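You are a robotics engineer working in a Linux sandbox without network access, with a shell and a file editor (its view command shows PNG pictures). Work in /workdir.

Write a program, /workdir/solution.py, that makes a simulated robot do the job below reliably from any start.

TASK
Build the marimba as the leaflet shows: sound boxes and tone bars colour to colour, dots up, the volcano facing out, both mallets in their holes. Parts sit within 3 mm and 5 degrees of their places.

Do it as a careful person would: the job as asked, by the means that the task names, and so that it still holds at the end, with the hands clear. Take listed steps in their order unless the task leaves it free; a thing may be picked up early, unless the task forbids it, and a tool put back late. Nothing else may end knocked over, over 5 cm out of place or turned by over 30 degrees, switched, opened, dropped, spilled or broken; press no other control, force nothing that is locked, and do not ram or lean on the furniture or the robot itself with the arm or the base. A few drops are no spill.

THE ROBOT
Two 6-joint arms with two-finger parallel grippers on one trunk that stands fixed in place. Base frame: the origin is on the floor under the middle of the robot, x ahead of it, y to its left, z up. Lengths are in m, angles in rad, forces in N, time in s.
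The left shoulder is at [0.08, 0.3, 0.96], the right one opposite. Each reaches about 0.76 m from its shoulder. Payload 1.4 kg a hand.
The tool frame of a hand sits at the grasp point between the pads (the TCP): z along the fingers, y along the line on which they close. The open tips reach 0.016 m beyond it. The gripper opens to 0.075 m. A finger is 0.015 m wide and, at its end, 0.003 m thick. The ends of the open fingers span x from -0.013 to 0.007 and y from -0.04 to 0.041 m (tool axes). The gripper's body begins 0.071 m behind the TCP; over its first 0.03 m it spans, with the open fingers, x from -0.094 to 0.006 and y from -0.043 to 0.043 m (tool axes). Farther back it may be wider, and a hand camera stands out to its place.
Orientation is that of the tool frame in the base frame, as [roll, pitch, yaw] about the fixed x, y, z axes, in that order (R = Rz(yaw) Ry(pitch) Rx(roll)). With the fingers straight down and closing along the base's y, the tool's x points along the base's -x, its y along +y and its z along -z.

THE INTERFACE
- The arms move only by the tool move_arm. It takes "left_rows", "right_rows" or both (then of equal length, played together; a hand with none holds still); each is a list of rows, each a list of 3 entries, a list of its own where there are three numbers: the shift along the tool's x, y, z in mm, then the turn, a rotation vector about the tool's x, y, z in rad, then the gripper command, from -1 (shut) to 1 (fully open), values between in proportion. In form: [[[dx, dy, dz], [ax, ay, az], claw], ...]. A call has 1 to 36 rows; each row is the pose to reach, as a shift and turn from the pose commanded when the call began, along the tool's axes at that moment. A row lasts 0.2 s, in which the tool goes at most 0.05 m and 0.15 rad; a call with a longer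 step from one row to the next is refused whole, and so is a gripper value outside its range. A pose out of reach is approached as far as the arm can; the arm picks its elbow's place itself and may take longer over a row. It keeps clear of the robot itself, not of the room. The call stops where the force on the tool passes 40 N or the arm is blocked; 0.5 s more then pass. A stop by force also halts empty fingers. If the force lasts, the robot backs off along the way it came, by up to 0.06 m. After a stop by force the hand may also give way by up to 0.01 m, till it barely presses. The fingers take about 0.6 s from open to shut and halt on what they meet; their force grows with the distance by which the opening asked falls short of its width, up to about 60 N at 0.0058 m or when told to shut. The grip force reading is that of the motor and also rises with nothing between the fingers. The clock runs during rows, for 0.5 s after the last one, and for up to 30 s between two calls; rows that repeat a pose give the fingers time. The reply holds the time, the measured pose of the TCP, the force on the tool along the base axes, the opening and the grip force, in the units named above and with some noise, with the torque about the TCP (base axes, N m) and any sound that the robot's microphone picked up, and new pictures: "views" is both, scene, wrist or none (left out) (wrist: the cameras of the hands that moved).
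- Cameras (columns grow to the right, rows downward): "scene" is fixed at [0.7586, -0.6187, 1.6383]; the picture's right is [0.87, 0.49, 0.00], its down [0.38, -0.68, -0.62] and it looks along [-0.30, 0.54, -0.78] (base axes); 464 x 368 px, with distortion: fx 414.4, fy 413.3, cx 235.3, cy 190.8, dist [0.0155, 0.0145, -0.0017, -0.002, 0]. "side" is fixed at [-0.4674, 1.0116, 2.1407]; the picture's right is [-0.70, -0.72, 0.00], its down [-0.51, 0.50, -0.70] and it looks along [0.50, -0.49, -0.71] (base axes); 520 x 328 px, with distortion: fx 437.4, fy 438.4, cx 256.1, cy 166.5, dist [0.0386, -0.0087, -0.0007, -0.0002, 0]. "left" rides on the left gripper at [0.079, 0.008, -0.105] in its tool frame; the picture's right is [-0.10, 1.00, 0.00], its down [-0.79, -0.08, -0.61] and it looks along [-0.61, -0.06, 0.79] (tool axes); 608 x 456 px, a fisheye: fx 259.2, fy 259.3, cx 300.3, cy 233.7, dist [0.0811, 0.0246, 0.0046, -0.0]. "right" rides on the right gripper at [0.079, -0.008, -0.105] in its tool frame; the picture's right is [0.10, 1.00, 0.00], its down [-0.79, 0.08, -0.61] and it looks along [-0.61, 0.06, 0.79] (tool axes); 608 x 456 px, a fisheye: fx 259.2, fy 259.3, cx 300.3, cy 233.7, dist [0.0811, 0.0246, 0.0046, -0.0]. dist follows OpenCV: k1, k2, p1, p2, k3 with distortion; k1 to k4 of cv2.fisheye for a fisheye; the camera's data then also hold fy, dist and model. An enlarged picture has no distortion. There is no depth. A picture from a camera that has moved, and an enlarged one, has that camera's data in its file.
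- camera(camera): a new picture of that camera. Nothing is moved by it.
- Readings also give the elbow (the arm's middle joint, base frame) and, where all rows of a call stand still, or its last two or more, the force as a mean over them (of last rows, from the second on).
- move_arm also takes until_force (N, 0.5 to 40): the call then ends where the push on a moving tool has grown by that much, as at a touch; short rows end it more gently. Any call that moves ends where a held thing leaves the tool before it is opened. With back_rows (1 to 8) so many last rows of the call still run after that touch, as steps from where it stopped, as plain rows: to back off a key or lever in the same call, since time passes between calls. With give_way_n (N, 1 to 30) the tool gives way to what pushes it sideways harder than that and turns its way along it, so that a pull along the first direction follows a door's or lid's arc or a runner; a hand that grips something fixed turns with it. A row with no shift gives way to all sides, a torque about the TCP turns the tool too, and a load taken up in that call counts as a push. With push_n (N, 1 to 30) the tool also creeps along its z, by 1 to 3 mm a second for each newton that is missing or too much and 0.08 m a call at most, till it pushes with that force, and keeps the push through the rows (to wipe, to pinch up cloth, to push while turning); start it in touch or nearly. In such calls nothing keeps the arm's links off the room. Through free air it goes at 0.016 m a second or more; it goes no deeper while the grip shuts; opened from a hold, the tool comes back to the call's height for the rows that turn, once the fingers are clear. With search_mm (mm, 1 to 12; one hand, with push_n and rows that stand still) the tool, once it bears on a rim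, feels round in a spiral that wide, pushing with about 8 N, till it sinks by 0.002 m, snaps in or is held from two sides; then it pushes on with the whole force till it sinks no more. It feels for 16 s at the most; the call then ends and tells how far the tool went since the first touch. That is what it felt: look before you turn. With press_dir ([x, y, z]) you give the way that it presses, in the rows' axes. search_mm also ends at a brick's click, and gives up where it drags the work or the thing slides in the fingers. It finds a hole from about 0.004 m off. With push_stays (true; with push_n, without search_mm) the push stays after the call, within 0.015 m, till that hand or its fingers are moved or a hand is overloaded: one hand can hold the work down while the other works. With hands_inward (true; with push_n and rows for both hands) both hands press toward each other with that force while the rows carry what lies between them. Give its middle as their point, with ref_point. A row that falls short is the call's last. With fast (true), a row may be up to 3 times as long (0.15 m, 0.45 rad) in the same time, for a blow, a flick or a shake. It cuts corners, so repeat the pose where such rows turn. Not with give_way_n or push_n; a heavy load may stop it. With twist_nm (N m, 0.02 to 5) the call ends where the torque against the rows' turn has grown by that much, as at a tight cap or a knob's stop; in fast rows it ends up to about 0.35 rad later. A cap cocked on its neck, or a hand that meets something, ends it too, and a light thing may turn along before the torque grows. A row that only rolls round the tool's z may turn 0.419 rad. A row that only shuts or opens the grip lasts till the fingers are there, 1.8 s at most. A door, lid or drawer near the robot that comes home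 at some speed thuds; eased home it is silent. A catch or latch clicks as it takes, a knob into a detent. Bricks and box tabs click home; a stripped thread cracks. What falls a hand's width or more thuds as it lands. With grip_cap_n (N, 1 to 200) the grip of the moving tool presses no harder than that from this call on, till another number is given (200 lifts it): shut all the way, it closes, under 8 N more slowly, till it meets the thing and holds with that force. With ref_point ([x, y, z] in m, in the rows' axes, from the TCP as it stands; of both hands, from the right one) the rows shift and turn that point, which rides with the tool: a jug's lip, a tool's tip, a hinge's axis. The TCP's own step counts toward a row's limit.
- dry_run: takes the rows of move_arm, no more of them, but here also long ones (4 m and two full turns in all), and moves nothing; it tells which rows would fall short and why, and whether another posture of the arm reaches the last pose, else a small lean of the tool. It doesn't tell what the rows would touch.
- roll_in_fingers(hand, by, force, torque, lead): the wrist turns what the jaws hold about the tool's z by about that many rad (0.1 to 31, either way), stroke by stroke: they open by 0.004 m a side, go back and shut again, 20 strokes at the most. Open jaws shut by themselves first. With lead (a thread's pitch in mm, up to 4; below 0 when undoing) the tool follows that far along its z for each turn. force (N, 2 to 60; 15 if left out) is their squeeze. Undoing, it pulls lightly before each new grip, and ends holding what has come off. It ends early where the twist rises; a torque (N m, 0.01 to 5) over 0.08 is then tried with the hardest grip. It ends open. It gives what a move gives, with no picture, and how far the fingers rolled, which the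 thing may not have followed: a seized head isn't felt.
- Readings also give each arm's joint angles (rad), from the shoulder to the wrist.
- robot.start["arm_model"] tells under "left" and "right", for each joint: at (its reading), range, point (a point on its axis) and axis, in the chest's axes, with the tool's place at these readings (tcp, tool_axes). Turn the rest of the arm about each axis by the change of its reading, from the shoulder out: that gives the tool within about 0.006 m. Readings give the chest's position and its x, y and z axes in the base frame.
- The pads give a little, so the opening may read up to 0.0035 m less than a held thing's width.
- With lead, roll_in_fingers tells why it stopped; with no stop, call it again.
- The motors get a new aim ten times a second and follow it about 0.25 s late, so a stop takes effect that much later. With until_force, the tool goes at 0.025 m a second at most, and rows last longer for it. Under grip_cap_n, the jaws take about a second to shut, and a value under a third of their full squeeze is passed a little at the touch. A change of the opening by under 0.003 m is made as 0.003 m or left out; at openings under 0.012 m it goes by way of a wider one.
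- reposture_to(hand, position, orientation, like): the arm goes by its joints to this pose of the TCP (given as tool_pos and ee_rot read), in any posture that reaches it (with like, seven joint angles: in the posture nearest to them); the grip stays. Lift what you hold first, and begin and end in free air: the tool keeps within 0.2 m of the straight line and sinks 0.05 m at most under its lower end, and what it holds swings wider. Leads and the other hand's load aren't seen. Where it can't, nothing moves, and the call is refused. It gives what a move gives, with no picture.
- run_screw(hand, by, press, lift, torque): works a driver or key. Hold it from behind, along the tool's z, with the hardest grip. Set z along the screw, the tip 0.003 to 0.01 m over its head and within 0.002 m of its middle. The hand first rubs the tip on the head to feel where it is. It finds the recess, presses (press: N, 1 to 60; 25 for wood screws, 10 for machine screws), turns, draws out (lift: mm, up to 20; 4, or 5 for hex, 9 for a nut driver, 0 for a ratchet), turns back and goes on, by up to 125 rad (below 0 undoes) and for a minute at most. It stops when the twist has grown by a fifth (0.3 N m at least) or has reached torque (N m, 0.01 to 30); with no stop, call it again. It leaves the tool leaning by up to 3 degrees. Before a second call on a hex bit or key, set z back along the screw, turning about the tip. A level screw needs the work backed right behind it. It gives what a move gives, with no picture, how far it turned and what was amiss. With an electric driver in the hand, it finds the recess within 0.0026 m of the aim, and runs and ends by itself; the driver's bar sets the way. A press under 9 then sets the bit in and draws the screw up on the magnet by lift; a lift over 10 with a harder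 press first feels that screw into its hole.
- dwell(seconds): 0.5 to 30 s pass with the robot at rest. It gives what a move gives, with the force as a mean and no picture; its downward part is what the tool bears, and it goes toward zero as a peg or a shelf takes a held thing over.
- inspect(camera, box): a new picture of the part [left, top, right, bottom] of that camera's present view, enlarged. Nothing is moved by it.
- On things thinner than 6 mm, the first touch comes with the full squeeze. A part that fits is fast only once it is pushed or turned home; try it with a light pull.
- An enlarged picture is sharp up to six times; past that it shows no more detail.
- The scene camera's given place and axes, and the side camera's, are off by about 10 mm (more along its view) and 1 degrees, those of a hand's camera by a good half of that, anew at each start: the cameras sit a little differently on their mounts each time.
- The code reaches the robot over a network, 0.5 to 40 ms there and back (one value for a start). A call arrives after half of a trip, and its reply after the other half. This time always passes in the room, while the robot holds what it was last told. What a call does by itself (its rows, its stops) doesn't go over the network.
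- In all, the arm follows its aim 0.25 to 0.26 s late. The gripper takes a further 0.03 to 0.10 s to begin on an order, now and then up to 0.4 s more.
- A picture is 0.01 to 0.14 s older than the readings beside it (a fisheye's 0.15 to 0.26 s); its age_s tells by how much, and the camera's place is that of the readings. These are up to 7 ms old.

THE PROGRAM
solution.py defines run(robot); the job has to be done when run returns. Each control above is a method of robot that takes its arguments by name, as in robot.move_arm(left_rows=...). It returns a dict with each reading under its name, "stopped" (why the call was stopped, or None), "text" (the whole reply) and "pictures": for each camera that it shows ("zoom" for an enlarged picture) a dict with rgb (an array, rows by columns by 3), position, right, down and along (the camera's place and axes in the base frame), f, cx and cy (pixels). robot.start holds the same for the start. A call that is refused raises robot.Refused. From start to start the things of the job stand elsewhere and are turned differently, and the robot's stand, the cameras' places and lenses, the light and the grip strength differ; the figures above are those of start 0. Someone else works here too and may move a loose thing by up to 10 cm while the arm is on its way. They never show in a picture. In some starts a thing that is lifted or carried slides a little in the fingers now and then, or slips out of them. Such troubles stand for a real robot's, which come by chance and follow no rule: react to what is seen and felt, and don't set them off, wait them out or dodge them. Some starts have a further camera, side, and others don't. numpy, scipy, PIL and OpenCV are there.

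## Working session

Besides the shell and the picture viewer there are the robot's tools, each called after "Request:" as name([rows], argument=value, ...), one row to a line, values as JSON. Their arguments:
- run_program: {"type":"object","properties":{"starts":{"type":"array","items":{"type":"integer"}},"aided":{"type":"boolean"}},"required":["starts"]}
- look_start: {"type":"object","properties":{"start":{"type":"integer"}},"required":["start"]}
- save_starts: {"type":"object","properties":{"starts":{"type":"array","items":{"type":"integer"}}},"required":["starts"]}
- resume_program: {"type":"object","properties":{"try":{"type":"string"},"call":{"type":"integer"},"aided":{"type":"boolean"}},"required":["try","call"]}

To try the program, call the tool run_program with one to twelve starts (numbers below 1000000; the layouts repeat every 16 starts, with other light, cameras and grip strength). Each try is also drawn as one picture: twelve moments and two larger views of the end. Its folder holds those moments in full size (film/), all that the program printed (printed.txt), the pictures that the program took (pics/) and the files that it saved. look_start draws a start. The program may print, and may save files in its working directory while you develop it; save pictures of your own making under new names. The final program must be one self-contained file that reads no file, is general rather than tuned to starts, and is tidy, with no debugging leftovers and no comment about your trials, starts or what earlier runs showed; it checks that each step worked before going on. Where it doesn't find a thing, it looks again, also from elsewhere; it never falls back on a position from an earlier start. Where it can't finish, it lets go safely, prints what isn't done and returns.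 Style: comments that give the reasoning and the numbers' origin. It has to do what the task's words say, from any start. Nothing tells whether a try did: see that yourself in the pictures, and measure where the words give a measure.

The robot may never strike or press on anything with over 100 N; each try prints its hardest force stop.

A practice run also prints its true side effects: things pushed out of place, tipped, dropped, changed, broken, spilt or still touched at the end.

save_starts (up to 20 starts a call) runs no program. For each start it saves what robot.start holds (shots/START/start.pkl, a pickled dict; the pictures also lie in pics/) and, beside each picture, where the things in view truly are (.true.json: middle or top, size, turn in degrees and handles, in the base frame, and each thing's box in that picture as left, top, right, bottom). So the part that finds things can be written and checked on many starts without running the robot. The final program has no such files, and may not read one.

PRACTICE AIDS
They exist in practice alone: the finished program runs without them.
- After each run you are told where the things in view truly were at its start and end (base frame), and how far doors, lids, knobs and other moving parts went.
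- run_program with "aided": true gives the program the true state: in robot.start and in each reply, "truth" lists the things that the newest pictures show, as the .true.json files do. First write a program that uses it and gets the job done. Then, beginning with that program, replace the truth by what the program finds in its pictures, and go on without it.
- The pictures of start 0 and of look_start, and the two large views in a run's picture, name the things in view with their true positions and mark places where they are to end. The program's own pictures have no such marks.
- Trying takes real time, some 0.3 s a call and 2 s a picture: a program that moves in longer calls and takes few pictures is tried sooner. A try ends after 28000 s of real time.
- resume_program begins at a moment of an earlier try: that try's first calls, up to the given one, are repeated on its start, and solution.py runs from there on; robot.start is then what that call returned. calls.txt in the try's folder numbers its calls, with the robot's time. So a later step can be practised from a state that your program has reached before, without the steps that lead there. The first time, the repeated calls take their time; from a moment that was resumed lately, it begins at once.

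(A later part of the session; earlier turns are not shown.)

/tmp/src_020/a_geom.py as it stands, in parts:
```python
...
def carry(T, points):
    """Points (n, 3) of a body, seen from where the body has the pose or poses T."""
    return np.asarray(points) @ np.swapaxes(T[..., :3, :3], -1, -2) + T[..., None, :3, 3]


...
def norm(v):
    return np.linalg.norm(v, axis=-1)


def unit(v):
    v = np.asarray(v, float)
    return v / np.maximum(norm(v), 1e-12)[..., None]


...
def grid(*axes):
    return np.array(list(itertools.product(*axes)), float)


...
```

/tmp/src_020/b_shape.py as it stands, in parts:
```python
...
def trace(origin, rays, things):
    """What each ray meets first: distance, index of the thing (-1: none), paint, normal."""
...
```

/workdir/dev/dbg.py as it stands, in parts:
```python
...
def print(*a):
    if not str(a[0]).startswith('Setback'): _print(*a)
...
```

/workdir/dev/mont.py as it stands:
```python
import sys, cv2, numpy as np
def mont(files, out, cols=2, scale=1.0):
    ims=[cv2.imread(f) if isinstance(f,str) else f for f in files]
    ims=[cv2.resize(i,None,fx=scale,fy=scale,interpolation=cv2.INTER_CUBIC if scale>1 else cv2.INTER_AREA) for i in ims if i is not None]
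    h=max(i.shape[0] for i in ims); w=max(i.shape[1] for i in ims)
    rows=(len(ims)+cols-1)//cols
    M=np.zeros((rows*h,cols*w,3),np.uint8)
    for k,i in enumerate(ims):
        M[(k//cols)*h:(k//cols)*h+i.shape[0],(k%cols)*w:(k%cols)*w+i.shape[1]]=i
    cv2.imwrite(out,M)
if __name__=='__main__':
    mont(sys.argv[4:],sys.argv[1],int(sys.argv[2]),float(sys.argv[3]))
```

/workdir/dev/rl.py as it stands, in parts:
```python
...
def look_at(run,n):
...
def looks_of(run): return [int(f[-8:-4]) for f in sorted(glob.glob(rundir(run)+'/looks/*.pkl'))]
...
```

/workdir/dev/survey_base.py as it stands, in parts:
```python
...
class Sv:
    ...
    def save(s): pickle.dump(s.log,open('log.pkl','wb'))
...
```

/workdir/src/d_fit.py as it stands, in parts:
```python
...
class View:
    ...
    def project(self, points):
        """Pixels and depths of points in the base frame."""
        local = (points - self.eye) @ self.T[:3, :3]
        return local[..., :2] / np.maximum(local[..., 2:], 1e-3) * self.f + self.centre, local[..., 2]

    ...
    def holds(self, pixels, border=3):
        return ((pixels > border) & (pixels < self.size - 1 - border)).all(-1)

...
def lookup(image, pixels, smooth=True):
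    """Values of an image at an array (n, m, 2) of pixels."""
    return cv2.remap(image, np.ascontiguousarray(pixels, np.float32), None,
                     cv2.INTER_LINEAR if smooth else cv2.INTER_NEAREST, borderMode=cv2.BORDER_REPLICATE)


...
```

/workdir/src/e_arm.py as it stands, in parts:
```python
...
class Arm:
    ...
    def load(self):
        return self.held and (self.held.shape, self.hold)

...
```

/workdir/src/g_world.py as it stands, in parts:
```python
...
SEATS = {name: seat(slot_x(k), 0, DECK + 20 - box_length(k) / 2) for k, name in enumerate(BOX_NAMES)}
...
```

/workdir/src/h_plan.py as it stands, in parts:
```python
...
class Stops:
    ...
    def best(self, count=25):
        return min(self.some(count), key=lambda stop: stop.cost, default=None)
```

```bash
cd /workdir; python - <<'E'
from PIL import Image
im=Image.open('runs/021_start49/film.png');print(im.size)
E
ls runs/021_start49; sed -n '/DO | push firstM/,$p' runs/021_start48/log.txt | grep -v "crept\|haul\|^.*] look" | cut -c1-170 | head -70
```

```text
(1280, 1000)
calls.txt
ck
film
film.png
log.txt
looks
moves.pkl
pics
printed.txt
solution.py
[1138 t1836 r3330] DO | push firstM L(-24,9)
[1150 t1866 r3366] afresh left False
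[1154 t1866 r3371] nudged first mallet went [-0.2 -0.  -0.1] 0deg planned [-23.8   8.2   0.2] 14deg
[1154 t1866 r3371] SETBACK the first mallet hardly moved
[1161 t1884 r3399] doubt rack 0.45/147 colour 3.80
[1165 t1893 r3413] part 2 second mallet 0.93 0.41 [359.   25.4 773.5]
[1165 t1893 r3414] part 4 second mallet 0.93 0.41 [359.   25.4 773.5]
[1165 t1893 r3415] part 8 second mallet 0.93 0.41 [359.   25.4 773.5]
[1165 t1893 r3416] part 16 second mallet 2.14 0.35 [512.7  25.7 831.9]
[1165 t1893 r3416] reviewed ['second mallet'] near missing ['second mallet']
[1180 t1908 r3450] doubt frame 0.35/51 colour 3.65
[1182 t1911 r3455] doubt frame 0.38/96 colour 3.40
[1184 t1914 r3461] doubt frame 0.41/97 colour 2.17
[1186 t1916 r3465] doubt rack 0.39/244 colour 4.02
[1201 t1945 r3511] doubt rack 0.46/129 colour 4.26
[1203 t1948 r3516] doubt frame 0.55/143 colour 3.62
[1205 t1950 r3520] doubt rack 0.40/141 colour 3.87
[1213 t1966 r3544] part 2 second mallet -0.09 0.15 [528.8 -43.6 823.5]
[1213 t1966 r3545] part 4 second mallet 0.80 0.71 [ 625.5 -137.8  818.7]
[1213 t1966 r3546] reviewed ['second mallet'] everywhere missing []
[1213 t1966 r3546] DO | firstM R1.6
[1215 t1974 r3556] doubt frame 0.34/188 colour 3.49
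[1217 t1977 r3560] doubt frame 0.37/185 colour 3.42
[1220 t1981 r3566] reached first mallet miss 0.9 room 5.0 open 37 off(tool) [ 0.6 -0.   0.5] q [0.55, -0.2, 2.59, -0.28, 1.59, 0.02]
[1221 t1982 r3567] closed 24.4/25.0
[1224 t1986 r3577] doubt frame 0.49/190 colour 3.53
[1224 t1986 r3578] DO p0.2
[1233 t2000 r3609] lined miss 0.6 moved 3.3
[1236 t2000 r3613] lined miss 1.0 moved 0.0
[1243 t2007 r3641] lowered [ 0.1 -1.1  1.9] zmax 1.9
[1248 t2011 r3651] put first mallet [-1.  -0.6  0.4] 1.0deg
[1248 t2011 r3652] search second mallet 1 1 inf 3.033 3.033
[1248 t2011 r3652] options [(inf)]
[1248 t2011 r3652] search second mallet 1 1 inf 3.033 3.033
[1248 t2011 r3686] search frame 5 220 inf 0.247 0.222
[1248 t2011 r3686] options [(inf), (inf)]
[1248 t2011 r3686] SETBACK the second mallet can't be reached
[1255 t2056 r3738] doubt rack 0.44/152 colour 3.92
[1257 t2063 r3748] part 2 second mallet 0.64 0.58 [ 632.4 -136.5  821.8]
[1257 t2063 r3748] reviewed ['second mallet'] near missing []
[1257 t2063 r3749] search second mallet 1 1 inf 3.061 3.061
[1257 t2063 r3749] options [(inf)]
[1257 t2063 r3749] search second mallet 1 1 inf 3.061 3.061
[1257 t2063 r3816] search frame 10 418 12.7 0.24 0.215
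[1257 t2063 r3816] options [(inf), (20.7)]
[1257 t2063 r3816] DO | push frame L(105,-13)
[1261 t2101 r3850] doubt frame 0.40/289 colour 2.39
[1276 t2123 r3936] afresh left False
[1280 t2123 r3943] doubt frame 0.43/333 colour 2.40
[1280 t2123 r3943] nudged frame went [47.6  4.   0. ] -12deg planned [ 68.8 -32.2   0. ] -10deg
[1289 t2140 r3967] part 2 second mallet 0.62 0.49 [ 628.7 -124.1  852.1]
[1289 t2140 r3967] part 4 second mallet 1.68 0.05 [565.2  -0.3 828. ]
[1289 t2140 r3968] part 8 second mallet 1.68 0.05 [565.2  -0.3 828. ]
[1289 t2140 r3969] part 16 second mallet 1.41 0.23 [562.   43.4 823.8]
[1289 t2140 r3969] reviewed ['second mallet'] near missing ['second mallet']
[1304 t2154 r3992] doubt frame 0.55/95 colour 3.38
[1304 t2154 r3992] doubt rack 0.48/141 colour 3.90
[1306 t2156 r3996] doubt frame 0.51/119 colour 3.13
[1308 t2159 r4000] doubt frame 0.36/118 colour 2.33
[1310 t2161 r4004] doubt rack 0.40/250 colour 4.05
[1325 t2190 r4038] doubt rack 0.52/142 colour 4.54
[1327 t2193 r4042] doubt frame 0.36/148 colour 3.08
[1329 t2195 r4046] doubt frame 0.51/211 colour 3.15
[1337 t2210 r4064] part 2 second mallet 0.92 0.52 [ 624.  -119.5  844.3]
[1337 t2210 r4065] part 4 second mallet 0.92 0.52 [ 624.  -119.5  844.3]
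[1337 t2210 r4065] reviewed ['second mallet'] everywhere missing []
[1337 t2210 r4066] search second mallet 1 1 inf 2.36 2.36
[1337 t2210 r4066] options [(inf)]
[1337 t2210 r4066] search second mallet 1 1 inf 2.36 2.36
[1337 t2210 r4124] search frame 10 1299 10.8 0.297 0.002
```

View /workdir/runs/021_start48/film.png

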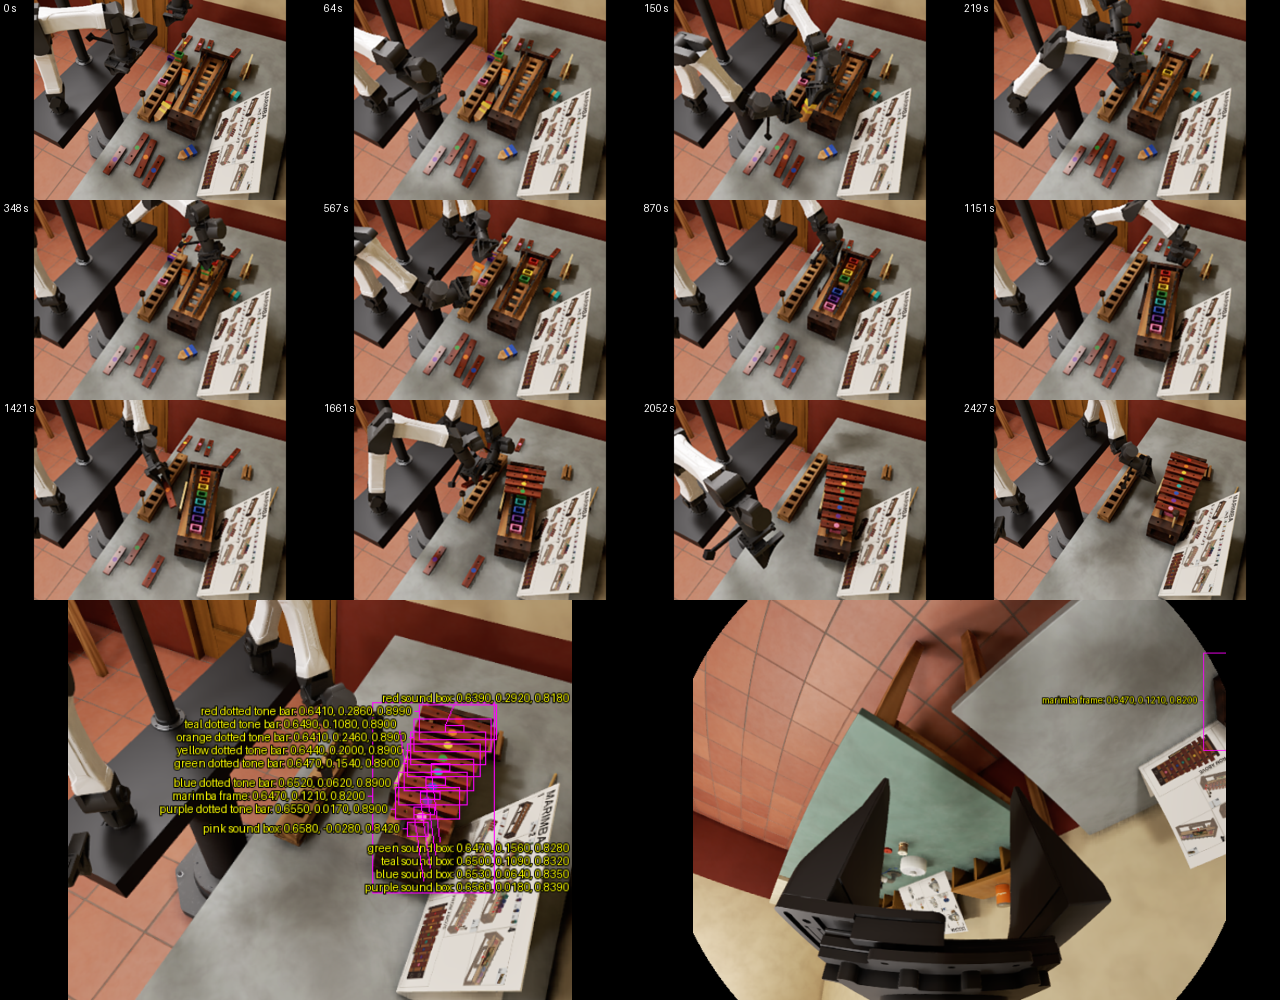

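```bash
cd /workdir; sed -n '/DO | push\* stand/,/DO | panel/p' runs/021_start48/log.txt | grep -v "crept\|haul" | cut -c1-200 | head -50; grep -n "secondM\|second mallet" runs/021_start48/log.txt | sed -n '/^[0-9]*:\[\(7[5-9]\|[89]\|1[01]\)[0-9][0-9] /p' | cut -c1-220 | head -30; python - <<'E'
from PIL import Image
import glob
f=sorted(glob.glob('runs/021_start48/film/*.png'));print(f[-5:],Image.open(f[-1]).size)
ims=[Image.open(x).crop((190,90,440,300)).resize((625,525),Image.LANCZOS) for x in f[-4:]]
W=Image.new('RGB',(1250,1050))
for k,i in enumerate(ims): W.paste(i,(k%2*625,k//2*525))
W.save('v/s.png')
E
```

```text
[686 t1159 r2178] DO | push* stand L(-85,14)
[690 t1166 r2191] look l 3 eye [ 0.3 -0.2  0.2 -0.2 -1.2 -0.7] frame 0.79/134 0.3; stand 0.68/178 1.3; secondM 0.87/267 1.4 
[702 t1183 r2217] afresh left False
[708 t1183 r2224] doubt stand 0.42/182 colour 3.56
[708 t1183 r2224] doubt second mallet 0.29/257 colour 0.04
[708 t1183 r2224] look l 3 eye [ 0.1  0.2  0.1  0.2 -0.6  1.5] frame 0.73/599 0.1; blueB 0.14/32; redB 0.37/42; orangeB 0.44/46; stand 0.42/182 1.8; secondM 0.29/257 0.6 
[708 t1183 r2224] nudged stand went [-37.6   3.1   0. ] -34deg planned [-52.7  15.3   0. ] -41deg
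[708 t1183 r2224] DO lay
[710 t1190 r2231] afresh left False
[711 t1191 r2233] SETBACK the left arm was stopped: stopped in row 15 (left hand): the held thing left the tool; the commanded pose is now the measured one
[717 t1202 r2246] look l 1 eye [-0.1 -0.   0.1  0.2  0.5  0.6] frame 0.68/25 0.1 SUS {'second mallet'}
[719 t1204 r2251] doubt rack 0.43/139 colour 3.88
[719 t1204 r2251] look l 1 eye [ 0.1 -0.   0.  -0.1 -0.6  0.2] frame 0.60/125 0.0; rack 0.43/139 0.3; redB 0.47/37; stand 0.47/38 0.9 SUS {'second mallet'}
[722 t1215 r2259] afresh right False
[724 t1217 r2263] look r 1 eye [-0.  -0.  -0.1 -0.   2.3 -1.9] frame 0.86/384 0.2 SUS {'second mallet'}
[724 t1217 r2263] part 2 second mallet 0.07 0.65 [ 375.4 -111.5  845.5]
[724 t1217 r2263] reviewed ['second mallet'] near missing []
[724 t1217 r2263] DO | panel L7.1hh
511:[818 t1384 r2493] look l 1 eye [ 0.3 -0.5  0.3 -3.4 -2.2 -0.4] rack 0.39/243 0.3; tealB 0.22/33; secondM 0.15/26 0.4 SUS {'frame'}
515:[824 t1407 r2524] look l 1 eye [-0.   0.1  0.  -0.3  0.   0.2] frame 0.79/313 1.6; yellowB 0.30/42; orangeb 0.67/46 0.7; panel 0.28/204; firstM 0.24/36 0.3; secondM 0.29/36 0.3 
516:[826 t1411 r2530] look l 1 eye [ 0.3  0.   0.3 -0.9 -1.7  0.9] frame 0.57/233 0.1; orangeb 0.83/89 1.3; panel 0.24/236; firstM 0.29/37 0.4; secondM 0.34/37 0.1 
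520:[832 t1421 r2549] look l 1 eye [-0.1  0.5 -0.4  1.6  1.   1.5] frame 0.55/203 0.2; orangeb 0.79/102 1.1; panel 0.29/269; firstM 0.47/44 0.2; secondM 0.43/37 0.1 
696:[1110 t1799 r3239] look l 1 eye [-0.1 -0.2 -0.1  0.5  0.9 -0.7] frame 0.75/107 0.4; greenb 0.15/38; tealb 0.06/27; pinkb 0.73/209 0.4; yellowb 0.27/50; orangeb 0.30/34; panel 0.36/257; firstM 0.28/47 0.6; secondM 0.3
721:[1154 t1866 r3371] look l 2 eye [ 0.1 -0.2  0.4 -1.  -0.5 -0.5] frame 0.74/42 0.1; firstM 0.82/85 0.2 SUS {'second mallet'}
725:[1161 t1884 r3399] look r 1 eye [ 0.2 -0.8 -0.1 -0.5 -0.8 -3.1] frame 0.67/200 0.4; rack 0.45/147 0.2; tealb 0.34/54; blueb 0.39/67; purpleb 0.37/127; panel 0.33/227 SUS {'second mallet'}
726:[1163 t1887 r3403] look r 1 eye [-0.2  0.4 -0.4 -0.9  2.8  2.3] frame 0.60/179 0.2; greenb 0.35/30; panel 0.32/281 SUS {'second mallet'}
727:[1165 t1893 r3413] look r 1 eye [ 0.2 -0.2  0.1 -1.1 -1.9 -0.1] frame 0.59/172 0.1; tealb 0.45/26; blueb 0.43/34; purpleb 0.44/50; panel 0.32/111 SUS {'second mallet'}
728:[1165 t1893 r3413] part 2 second mallet 0.93 0.41 [359.   25.4 773.5]
729:[1165 t1893 r3414] part 4 second mallet 0.93 0.41 [359.   25.4 773.5]
730:[1165 t1893 r3415] part 8 second mallet 0.93 0.41 [359.   25.4 773.5]
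731:[1165 t1893 r3416] part 16 second mallet 2.14 0.35 [512.7  25.7 831.9]
732:[1165 t1893 r3416] reviewed ['second mallet'] near missing ['second mallet']
['runs/021_start48/film/07_1151s.png', 'runs/021_start48/film/08_1421s.png', 'runs/021_start48/film/09_1661s.png', 'runs/021_start48/film/10_2052s.png', 'runs/021_start48/film/11_2427s.png'] (640, 400)
```

View /workdir/v/s.png

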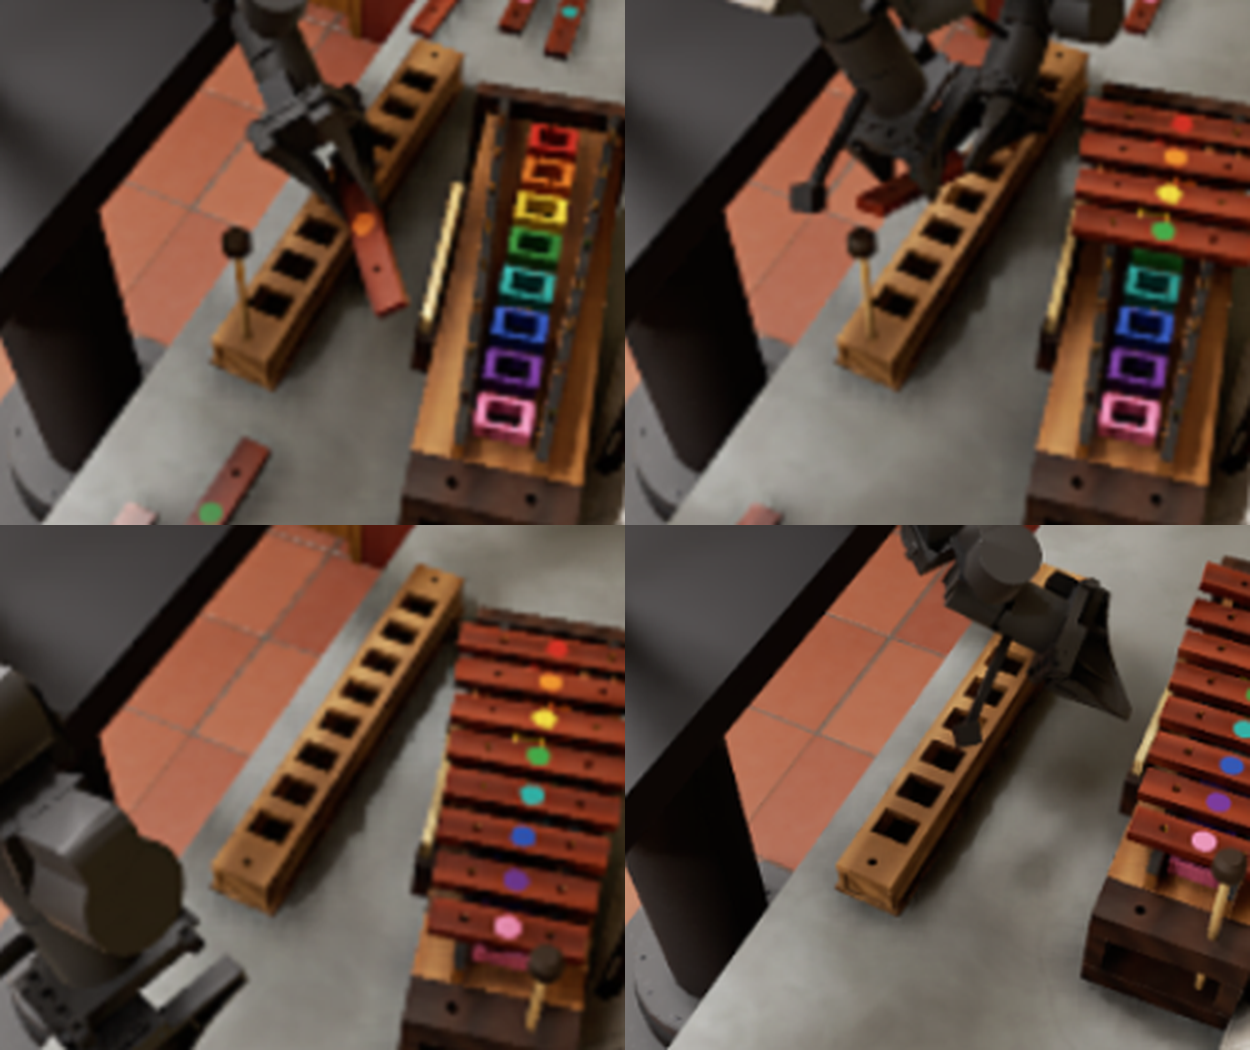

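```bash
cd /workdir; ls runs/021_start48/pics | grep png | awk -F_ '$1>=705 && $1<=724' | tr '\n' ' '; ls runs/021_start48/pics | grep png | awk -F_ '$1>=1166 && $1<=1213' | tr '\n' ' '; cat dev/rp.py; python - <<'E'
import pickle,numpy as np
np.set_printoptions(precision=3,suppress=True)
import glob
for f in sorted(glob.glob('runs/021_start48/ck/07[0-2]*.pkl')):
    d=pickle.load(open(f,'rb'));T=d['things']['second mallet'][0];print(f,T[:3,3],T[:3,2],d['things']['frame'][0][:3,3],d['things']['stand'][0][:3,3],d['things']['leaflet'][0][:3,3])
E
```

```text
707_zoom.png 709_zoom.png 710_zoom.png 711_zoom.png 714_zoom.png 715_zoom.png 716_zoom.png 720_zoom.png 721_zoom.png 722_zoom.png 1167_zoom.png 1169_zoom.png 1171_zoom.png 1173_zoom.png 1180_zoom.png 1182_zoom.png 1184_zoom.png 1185_zoom.png 1186_zoom.png 1190_zoom.png 1191_zoom.png 1192_zoom.png 1195_zoom.png 1196_zoom.png 1197_zoom.png 1202_zoom.png 1203_zoom.png 1211_zoom.png 1212_zoom.png 1213_zoom.png "replay moves: RUN:a:b ..."
from rl import *
for arg in sys.argv[1:]:
    run,a,b=arg.split(':');a,b=int(a),int(b);job=job_at(run,b+4);w=job.world;M=pickle.load(open(rundir(run)+'/moves.pkl','rb'))
    n=max(k for k in looks_of(run) if k<=b);T=pickle.load(open(rundir(run)+f'/looks/{n:04d}.pkl','rb'))[0]
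    for k,t in T.items():
        if k in w.things: w[k].T=t
    print('==',arg)
    for n,side,m0,a0,aims,m1,held,fn in M:
        if a<=n<=b:
            arm=w.arms['right' if side==1 else 'left'];q=m1+arm.give(m1,np.zeros(6),arm.errors);tool=arm.tool_at(q);op=float(os.environ.get('OP',45))*MM
            B=arm_blocks(arm,q[None],op)[0];near=[]
            for t in w.scene:
                if t.shape is TABLE: continue
                d=clearance(B[:,None],solid([t]),.008)
                if d.min()<.005: near.append(f'{lib.short(t.name)}#{d.argmin()}:{d.min()*1000:.1f}')
            print(n,fn,len(aims),'tcp',tool[:3,3]*1000,'aim-read',np.round((aims[-1]-m1)*1000).astype(int),'low %.1f'%((B[...,2].min()-TABLE_TOP)*1000),*near)
    print('tool z',tool[:3,2],'y',tool[:3,1])
runs/021_start48/ck/0708.pkl [0.684 0.397 0.777] [-0.274 -0.321  0.907] [0.6   0.023 0.74 ] [0.704 0.424 0.74 ] [ 0.717 -0.135  0.74 ]
runs/021_start48/ck/0711.pkl [0.614 0.559 0.771] [ 0.029 -0.777  0.629] [0.6   0.023 0.74 ] [0.704 0.424 0.74 ] [ 0.717 -0.135  0.74 ]
runs/021_start48/ck/0724.pkl [ 0.376 -0.112  0.748] [-0.005 -0.003  1.   ] [0.6   0.023 0.74 ] [0.704 0.423 0.74 ] [ 0.717 -0.135  0.74 ]
```

```bash
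cd /workdir; python dev/mont.py v/s.png 3 0.7 $(for n in 707 709 711 714 715 716 720 1167 1169; do echo runs/021_start48/pics/${n}_zoom.png; done); python -c "
from PIL import Image;print(Image.open('v/s.png').size)"
```

```text
(1278, 1278)
```

View /workdir/v/s.png

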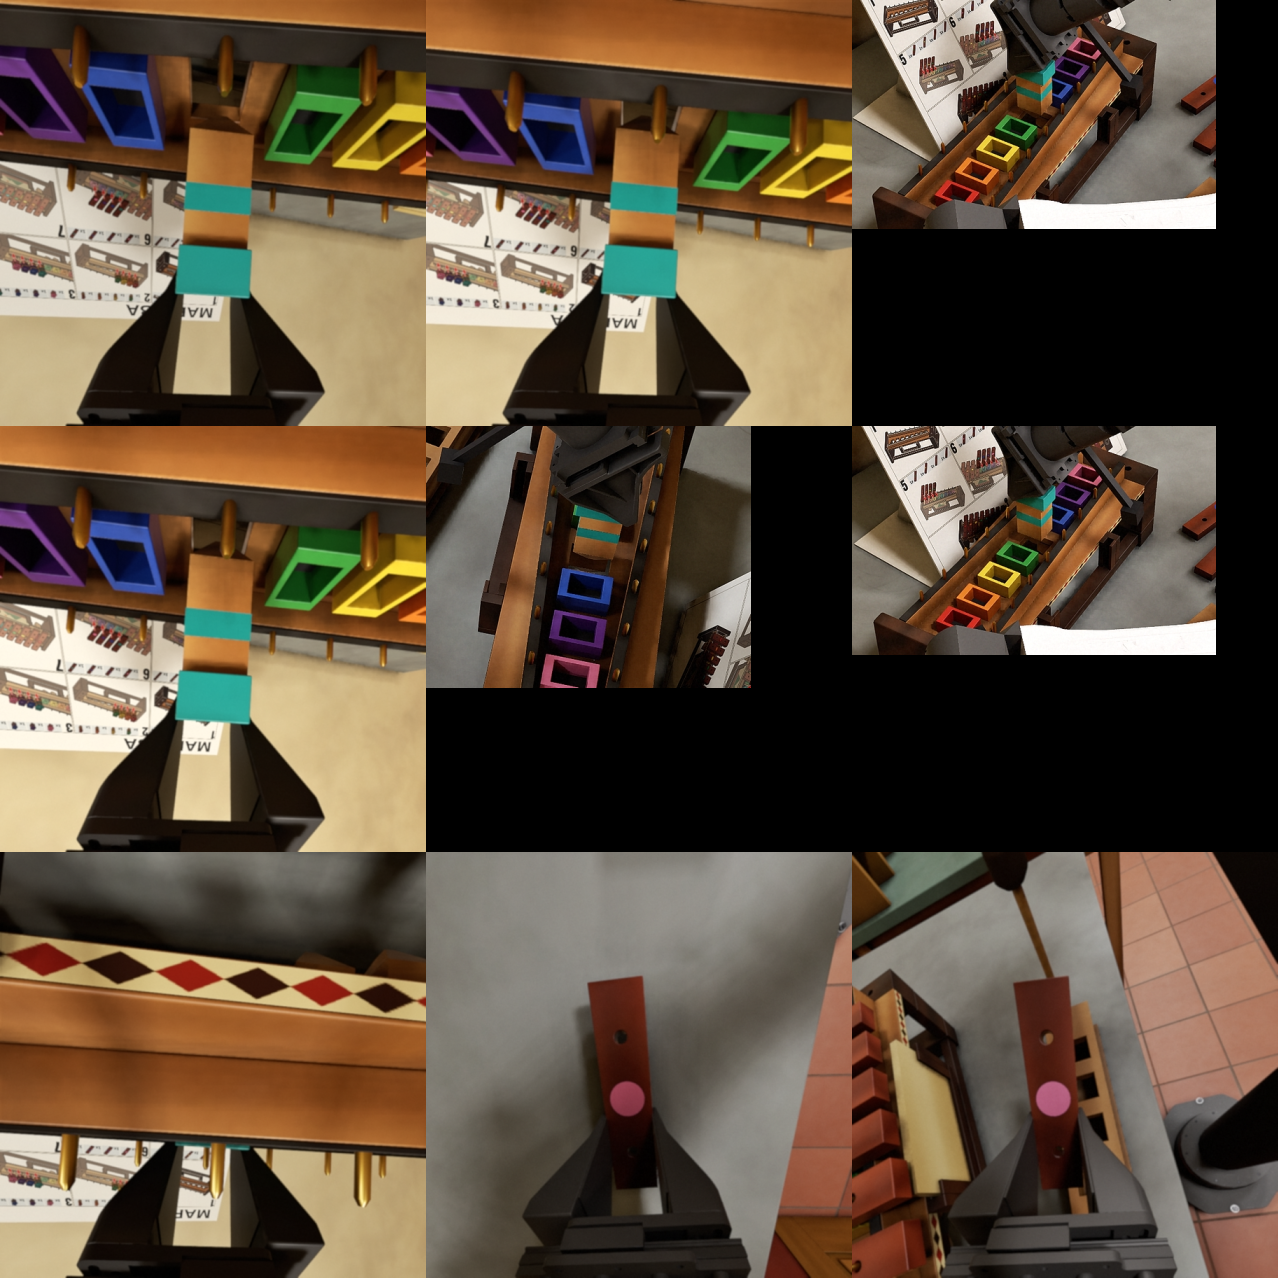

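```bash
cd /workdir; for r in runs/021_* runs/020_start{36,44,46}; do echo "$r $(grep 'final panel' $r/log.txt | cut -d' ' -f4- | tr '\n' ';') $(grep -o 'panel 0\.[0-9]*/[0-9]*' $r/log.txt | cut -d' ' -f2 | tr '\n' ' ' | cut -c1-200)"; done; grep -n "panel\|stand" runs/021_start48/log.txt | grep -v "^[0-9]*:\[\(8[3-9]\|9\|1[0-4][0-9]\)[0-9] " | cut -c1-190 | head -40; cat dev/rl.py
```

```text
runs/021_start48  0.43/63 0.43/63 0.82/93 0.81/93 0.84/79 0.85/70 0.74/82 0.50/58 0.50/58 0.51/59 0.51/59 0.88/59 0.62/245 0.61/195 0.63/228 0.48/133 0.28/204 0.24/236 0.29/269 0.31/234 0.36/292 0.32/342 0.30/353 0.25/
runs/021_start49 final panel 0.83 0.94 True; 0.94/69 0.82/43 0.80/42 0.67/239 0.55/222 0.76/114 0.87/253 
runs/021_start51 final panel 0.86 0.87 True; 0.84/127 0.89/100 0.76/99 0.77/60 0.92/74 0.89/85 0.96/86 0.84/96 0.80/105 0.82/105 0.83/442 0.82/438 0.92/340 0.95/374 
runs/021_start53 final panel 0.92 0.93 True; 0.47/58 0.47/58 0.90/115 0.87/73 0.80/77 0.81/306 0.81/307 0.90/264 0.92/290 0.25/59 0.38/331 
runs/021_start54 final panel 0.78 0.89 True; 0.53/211 0.87/80 0.85/116 0.82/116 0.32/390 0.32/390 0.31/459 0.31/459 0.25/459 0.25/459 0.34/810 0.34/810 0.36/812 0.36/812 0.36/689 0.36/689 0.36/614 0.36/614 0.37/273 0.17/243 0.17/180 0.45/133 0.4
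runs/021_start57 final panel 0.86 0.91 True; 0.84/152 0.86/168 0.93/168 0.87/467 0.84/465 0.90/412 0.90/426 0.39/52 
runs/021_start61 final panel 0.4 0.41 True; 0.44/39 0.43/36 0.49/287 0.49/287 0.75/38 0.75/63 0.75/59 0.85/72 0.83/56 0.64/56 0.30/510 0.30/510 0.31/546 0.31/546 0.27/547 0.27/547 0.28/787 0.28/787 0.28/785 0.28/785 0.28/729 0.28/729 0.30/738 0
runs/021_start63 final panel 0.93 0.95 True; 0.41/26 0.74/54 0.62/21 0.81/19 0.75/30 0.89/68 0.92/68 0.88/163 0.89/136 0.90/132 0.70/356 0.70/354 0.80/252 0.85/345 0.03/206 0.01/55 0.01/87 0.05/86 0.05/69 0.05/70 
runs/020_start36 final panel 0.81 0.84 True;final panel 0.84 0.89 True; 0.74/34 0.63/72 0.62/52 0.82/72 0.80/32 0.88/85 0.84/156 0.83/160 0.91/67 0.87/96 
runs/020_start44 final panel 0.87 0.88 True; 0.13/28 0.20/326 0.20/326 0.24/229 0.24/229 0.00/47 0.44/110 0.44/110 0.85/68 0.79/77 0.62/101 0.50/92 0.50/92 0.80/83 0.48/92 0.48/92 0.75/82 0.43/64 0.43/64 0.42/115 0.42/115 0.66/81 0.73/80 0.85/77
runs/020_start46 final panel 0.42 0.45 True; 0.87/40 0.69/47 0.84/67 0.46/461 0.46/461 0.47/456 0.47/456 0.44/369 0.44/369 0.50/457 0.50/457 0.50/43 0.34/112 0.24/109 0.27/133 0.43/166 0.49/295 0.40/325 0.40/415 0.23/334 0.38/598 0.35/559 0.35/6
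361:[597 t984 r1862] doubt stand 0.54/186 colour 3.62
384:[629 t1035 r1947] doubt stand 0.34/94 colour 4.14
385:[629 t1035 r1947] look l 1 eye [ 0.6 -0.4  0.9 -0.9 -3.2 -0.7] tealB 0.62/133 0.9; stand 0.34/94 0.5 
413:[677 t1109 r2076] search stand 4 194 inf 0.189 0.144
415:[677 t1109 r2079] search stand 12 468 inf 0.189 0.144
416:[677 t1109 r2083] search stand 5 639 10.8 0.189 0.0
417:[677 t1109 r2083] search stand 1 1 inf 0.189 0.189
426:[686 t1159 r2178] search stand 5 639 10.6 0.188 0.0
428:[686 t1159 r2178] DO | push* stand L(-85,14)
429:[690 t1166 r2191] look l 3 eye [ 0.3 -0.2  0.2 -0.2 -1.2 -0.7] frame 0.79/134 0.3; stand 0.68/178 1.3; secondM 0.87/267 1.4 
439:[708 t1183 r2224] doubt stand 0.42/182 colour 3.56
441:[708 t1183 r2224] look l 3 eye [ 0.1  0.2  0.1  0.2 -0.6  1.5] frame 0.73/599 0.1; blueB 0.14/32; redB 0.37/42; orangeB 0.44/46; stand 0.42/182 1.8; secondM 0.29/257 0.6 
442:[708 t1183 r2224] nudged stand went [-37.6   3.1   0. ] -34deg planned [-52.7  15.3   0. ] -41deg
448:[719 t1204 r2251] look l 1 eye [ 0.1 -0.   0.  -0.1 -0.6  0.2] frame 0.60/125 0.0; rack 0.43/139 0.3; redB 0.47/37; stand 0.47/38 0.9 SUS {'second mallet'}
453:[724 t1217 r2263] DO | panel L7.1hh
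454:[727 t1228 r2274] doubt panel 0.43/63 colour 1.70
455:[727 t1228 r2274] look l 1 eye [-0.1  0.3  0.4  0.9  0.2  0.8] panel 0.43/63 0.9 
456:[729 t1231 r2276] reached panel miss 1.3 room 3.9 open 20 off(tool) [-1.  -0.7  0.2] q [-0.01, 1.27, 0.89, 0.01, 2.46, 0.53]
461:[734 t1239 r2287] look l 1 eye [-0.2  0.  -0.2  0.1  1.   0.2] panel 0.82/93 1.9 
463:[737 t1248 r2301] look l 1 eye [ 0.  -0.5  0.3 -1.1 -0.3 -0.6] frame 0.83/232 0.2; blueB 0.29/29; purpleB 0.36/46; pinkB 0.41/43; panel 0.81/93 0.2 
464:[740 t1257 r2312] look r 1 eye [-0.  -0.1 -0.1 -0.5  0.4 -0.2] frame 0.76/376 0.1; redB 0.24/33; orangeB 0.46/32; panel 0.84/79 2.0 
465:[743 t1263 r2318] reached panel miss 1.2 room 5.0 open 20 off(tool) [ 1.  -0.6 -0.1] q [0.21, 0.64, 1.31, 1.1, 0.76, -1.71]
467:[748 t1274 r2335] look r 1 eye [-0.5 -0.  -0.4 -0.4  2.7 -0.3] frame 0.77/332 0.1; yellowB 0.48/35; panel 0.85/70 0.7 
470:[750 t1280 r2345] look r 1 eye [-0.4 -0.4 -0.7 -2.3  2.5  0.6] frame 0.54/309 0.1; redB 0.23/85; panel 0.74/82 0.1 
471:[752 t1288 r2357] doubt panel 0.50/58 colour 1.05
472:[752 t1288 r2357] look l 1 eye [-0.2 -0.  -0.2  0.1  1.3 -0.3] frame 0.67/401 0.1; redB 0.32/29; panel 0.50/58 0.5 
473:[755 t1293 r2362] reached panel miss 1.7 room 5.0 open 20 off(tool) [ 1.1 -0.2  1.1] q [0.21, 0.37, 1.67, 1.16, 1.14, -1.74]
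475:[760 t1304 r2376] doubt panel 0.51/59 colour -0.03
476:[760 t1304 r2376] look l 1 eye [-0.2 -0.3 -0.2 -0.1  1.3 -2.5] frame 0.85/272 0.1; panel 0.51/59 1.3 
478:[762 t1308 r2383] look l 1 eye [ 0.1  0.3  0.   1.6 -0.3  0. ] frame 0.64/347 0.3; blueB 0.48/52; purpleB 0.47/53; panel 0.88/59 1.3; secondM 0.28/37 0.3 
479:[766 t1310 r2389] look l 3 eye [ 0.6  0.  -0.   0.6 -2.4 -0.8] frame 0.58/937 0.9; panel 0.62/245 1.1 
483:[774 t1319 r2404] look l 3 eye [ 0.4  0.2  0.2  0.8 -1.   0.7] frame 0.62/855 0.8; pinkB 0.43/36; panel 0.61/195 0.3 
485:[779 t1324 r2414] look l 3 eye [-0.  -0.1 -0.2  1.   0.5 -1.6] frame 0.57/964 1.1; panel 0.63/228 0.9 
486:[779 t1324 r2414] put panel [ 0.6 -1.   0.1] 0.2deg
487:[779 t1324 r2416] search stand 6 538 4.2 0.113 0.017
489:[779 t1324 r2416] DO | push stand L(66,-15)
490:[783 t1332 r2425] look l 3 eye [ 0.4 -0.2  0.3  0.1 -1.5 -1.3] frame 0.75/323 0.2; stand 0.74/284 1.5 
499:[800 t1349 r2446] look l 3 eye [ 0.1 -0.2  0.3 -0.1 -1.  -0.4] frame 0.58/46 0.0; stand 0.83/236 0.1 
500:[800 t1349 r2446] nudged stand went [ 45.  -13.1   0. ] 40deg planned [50.5 -1.1  0. ] 30deg
514:[822 t1401 r2515] look r 1 eye [-0.  -0.1 -0.5 -1.7  0.8 -0.4] frame 0.82/281 1.0; orangeb 0.67/275 0.2; panel 0.48/133 
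from d2 import *
exec(open('/workdir/dev/dbg.py').read().replace('Arm.send=send',''),lib.__dict__)
lib.TRACE=lambda *a:0
np.set_printoptions(precision=2,suppress=True,linewidth=170)
def rundir(run): return glob.glob(f'/workdir/runs/{run}*')[0]
class Fake:
    Refused=Exception
    def __init__(s,run): s.run=run;s.queue=[]
    def inspect(s,camera,box): return {'pictures':{'zoom':load_pic(s.queue.pop(0))}}
def job_at(run,n=None):
    f=sorted(glob.glob(rundir(run)+'/ck/*.pkl'));f=f[-1] if n is None else [x for x in f if int(x[-8:-4])<=n][-1]
    return lib.load_job(f,Fake(run))
def pic_files(run): return sorted(glob.glob(rundir(run)+'/pics/*zoom*.png'))
_keys={}
def look_at(run,n):
    "things and views of the look that ended at call n"
    T,V,G=pickle.load(open(rundir(run)+f'/looks/{n:04d}.pkl','rb'));SHP=lib.shape_names();things={k:Thing(k,SHP[k],t) for k,t in T.items()};views=[]
    keys=_keys.setdefault(run,{})
    for cam,VT,f,c,R,O,key in V:
        if key not in keys:
            for f in sorted(pic_files(run),key=lambda f:abs(int(os.path.basename(f).split('_')[0])-n)):
                if f not in keys.values(): keys[cv2.imread(f)[::40,::40].sum()]=f
                if key in keys: break
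        v=View(load_pic(keys[key]),cam,None,G[cam]);v.T=VT;v.riders=[Thing('robot',s,t) for s,t in zip(LINKS,R)];v.others=[Thing('robot',s,t) for s,t in zip(LINKS*2,O)];views.append(v)
    return things,views
def looks_of(run): return [int(f[-8:-4]) for f in sorted(glob.glob(rundir(run)+'/looks/*.pkl'))]
def show(run,ns,out='/workdir/v/s.png',H=400,names=None,raw=False):
    rows=[]
    for n in ns:
        n=min(looks_of(run),key=lambda k:abs(k-n));things,views=look_at(run,n);sc=list(things.values());so=[t for t in sc if t.name not in('table','trunk','leaflet') and (not names or t.name in names)];ims=[]
        for v in views:
            k=H/v.size[1];im=cv2.resize(v.raw[:,:,::-1],None,fx=k,fy=k,interpolation=cv2.INTER_AREA) if raw else overlay(v,so,sc,scale=k,spacing=4/k)
            ims.append(np.ascontiguousarray(im[:H]))
        cv2.putText(ims[0],str(n),(5,20),0,.7,(0,255,255),2);rows.append(np.hstack([np.pad(i,((0,H-len(i)),(0,0),(0,0))) for i in ims]))
    W=max(1600,max(r.shape[1] for r in rows));lines=[[]]
    for r in rows:
        if sum(x.shape[1] for x in lines[-1])+r.shape[1]>W: lines.append([])
        lines[-1].append(r)
    lines=[np.hstack(l) for l in lines];W=max(l.shape[1] for l in lines)
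    cv2.imwrite(out,np.vstack([np.pad(l,((0,0),(0,W-l.shape[1]),(0,0))) for l in lines]))
if __name__=='__main__':
    a=sys.argv[2:];show(sys.argv[1],[int(x) for x in a if x.isdigit()],raw='raw' in a,H=next((int(x[1:]) for x in a if x[0]=='H'),400))
```

```bash
cd /workdir/dev; export OMP_NUM_THREADS=1; cat > pv.py <<'E'
"outer face of the fitted panel, and the mallets, in the last looks of some runs"
from rl import *
rows=[]
for run in sys.argv[1:]:
    L=looks_of(run);best=[(-1,None),(-1,None)]
    for n in L[-14:]:
        things,views=look_at(run,n);F=things['frame'].T;sc=list(things.values())
        for v in views:
            for k,(pts,nor) in enumerate(((carry(F@SEATS['panel'],grid(np.linspace(-.06,.06,7),[-.0045],np.linspace(-.02,.02,4))),-F[:3,1]),(carry(F,grid([.222+.006],[-.032,.032],np.linspace(.12,.19,8))),None))):
                px,d=v.project(pts);s=pts-v.eye;seen=v.holds(px)&(d>0)&(trace(v.eye,unit(s),sc+v.riders+v.others)[0]>norm(s)-(.003 if k==0 else .02))
                w=seen.mean()**2*(max(-unit(s).mean(0)@nor,0) if k==0 else norm(unit(s).mean(0)[:2]))*min(v.f/d.mean(),2500)
                if w>best[k][0]: best[k]=(w,(v,F))
    ims=[]
    for k,(w,(v,F)) in enumerate(best):
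        if k==0:
            g=grid(np.linspace(.045,-.045,120),[-.004],np.linspace(-.1,.1,260))[:,::-1];px=v.project(carry(F@SEATS['panel'],g))[0].reshape(120,260,2);ims.append(lookup(v.raw,px)[:,:,::-1])
        else:
            px=v.project(carry(F,grid([.2,.245],[-.06,.06],[.09,.235])))[0];c=(px.min(0)+px.max(0))/2;h=np.ptp(px,axis=0).max()/2
            ims.append(lookup(v.raw,(c+grid(np.linspace(-h,h,120),np.linspace(-h,h,120))[:,::-1]).reshape(120,120,2))[:,:,::-1])
    im=np.ascontiguousarray(np.hstack(ims));cv2.putText(im,run[-2:],(2,14),0,.5,(0,255,255),1);rows.append(im)
while len(rows)%3: rows.append(0*rows[0])
cv2.imwrite('/workdir/v/s.png',np.vstack([np.hstack(rows[k:k+3]) for k in range(0,len(rows),3)]))
E
python pv.py 021_start{48,49,51,53,54,57,61,63} 020_start{36,44,46} 019_start18
```

```text
(no output)
```

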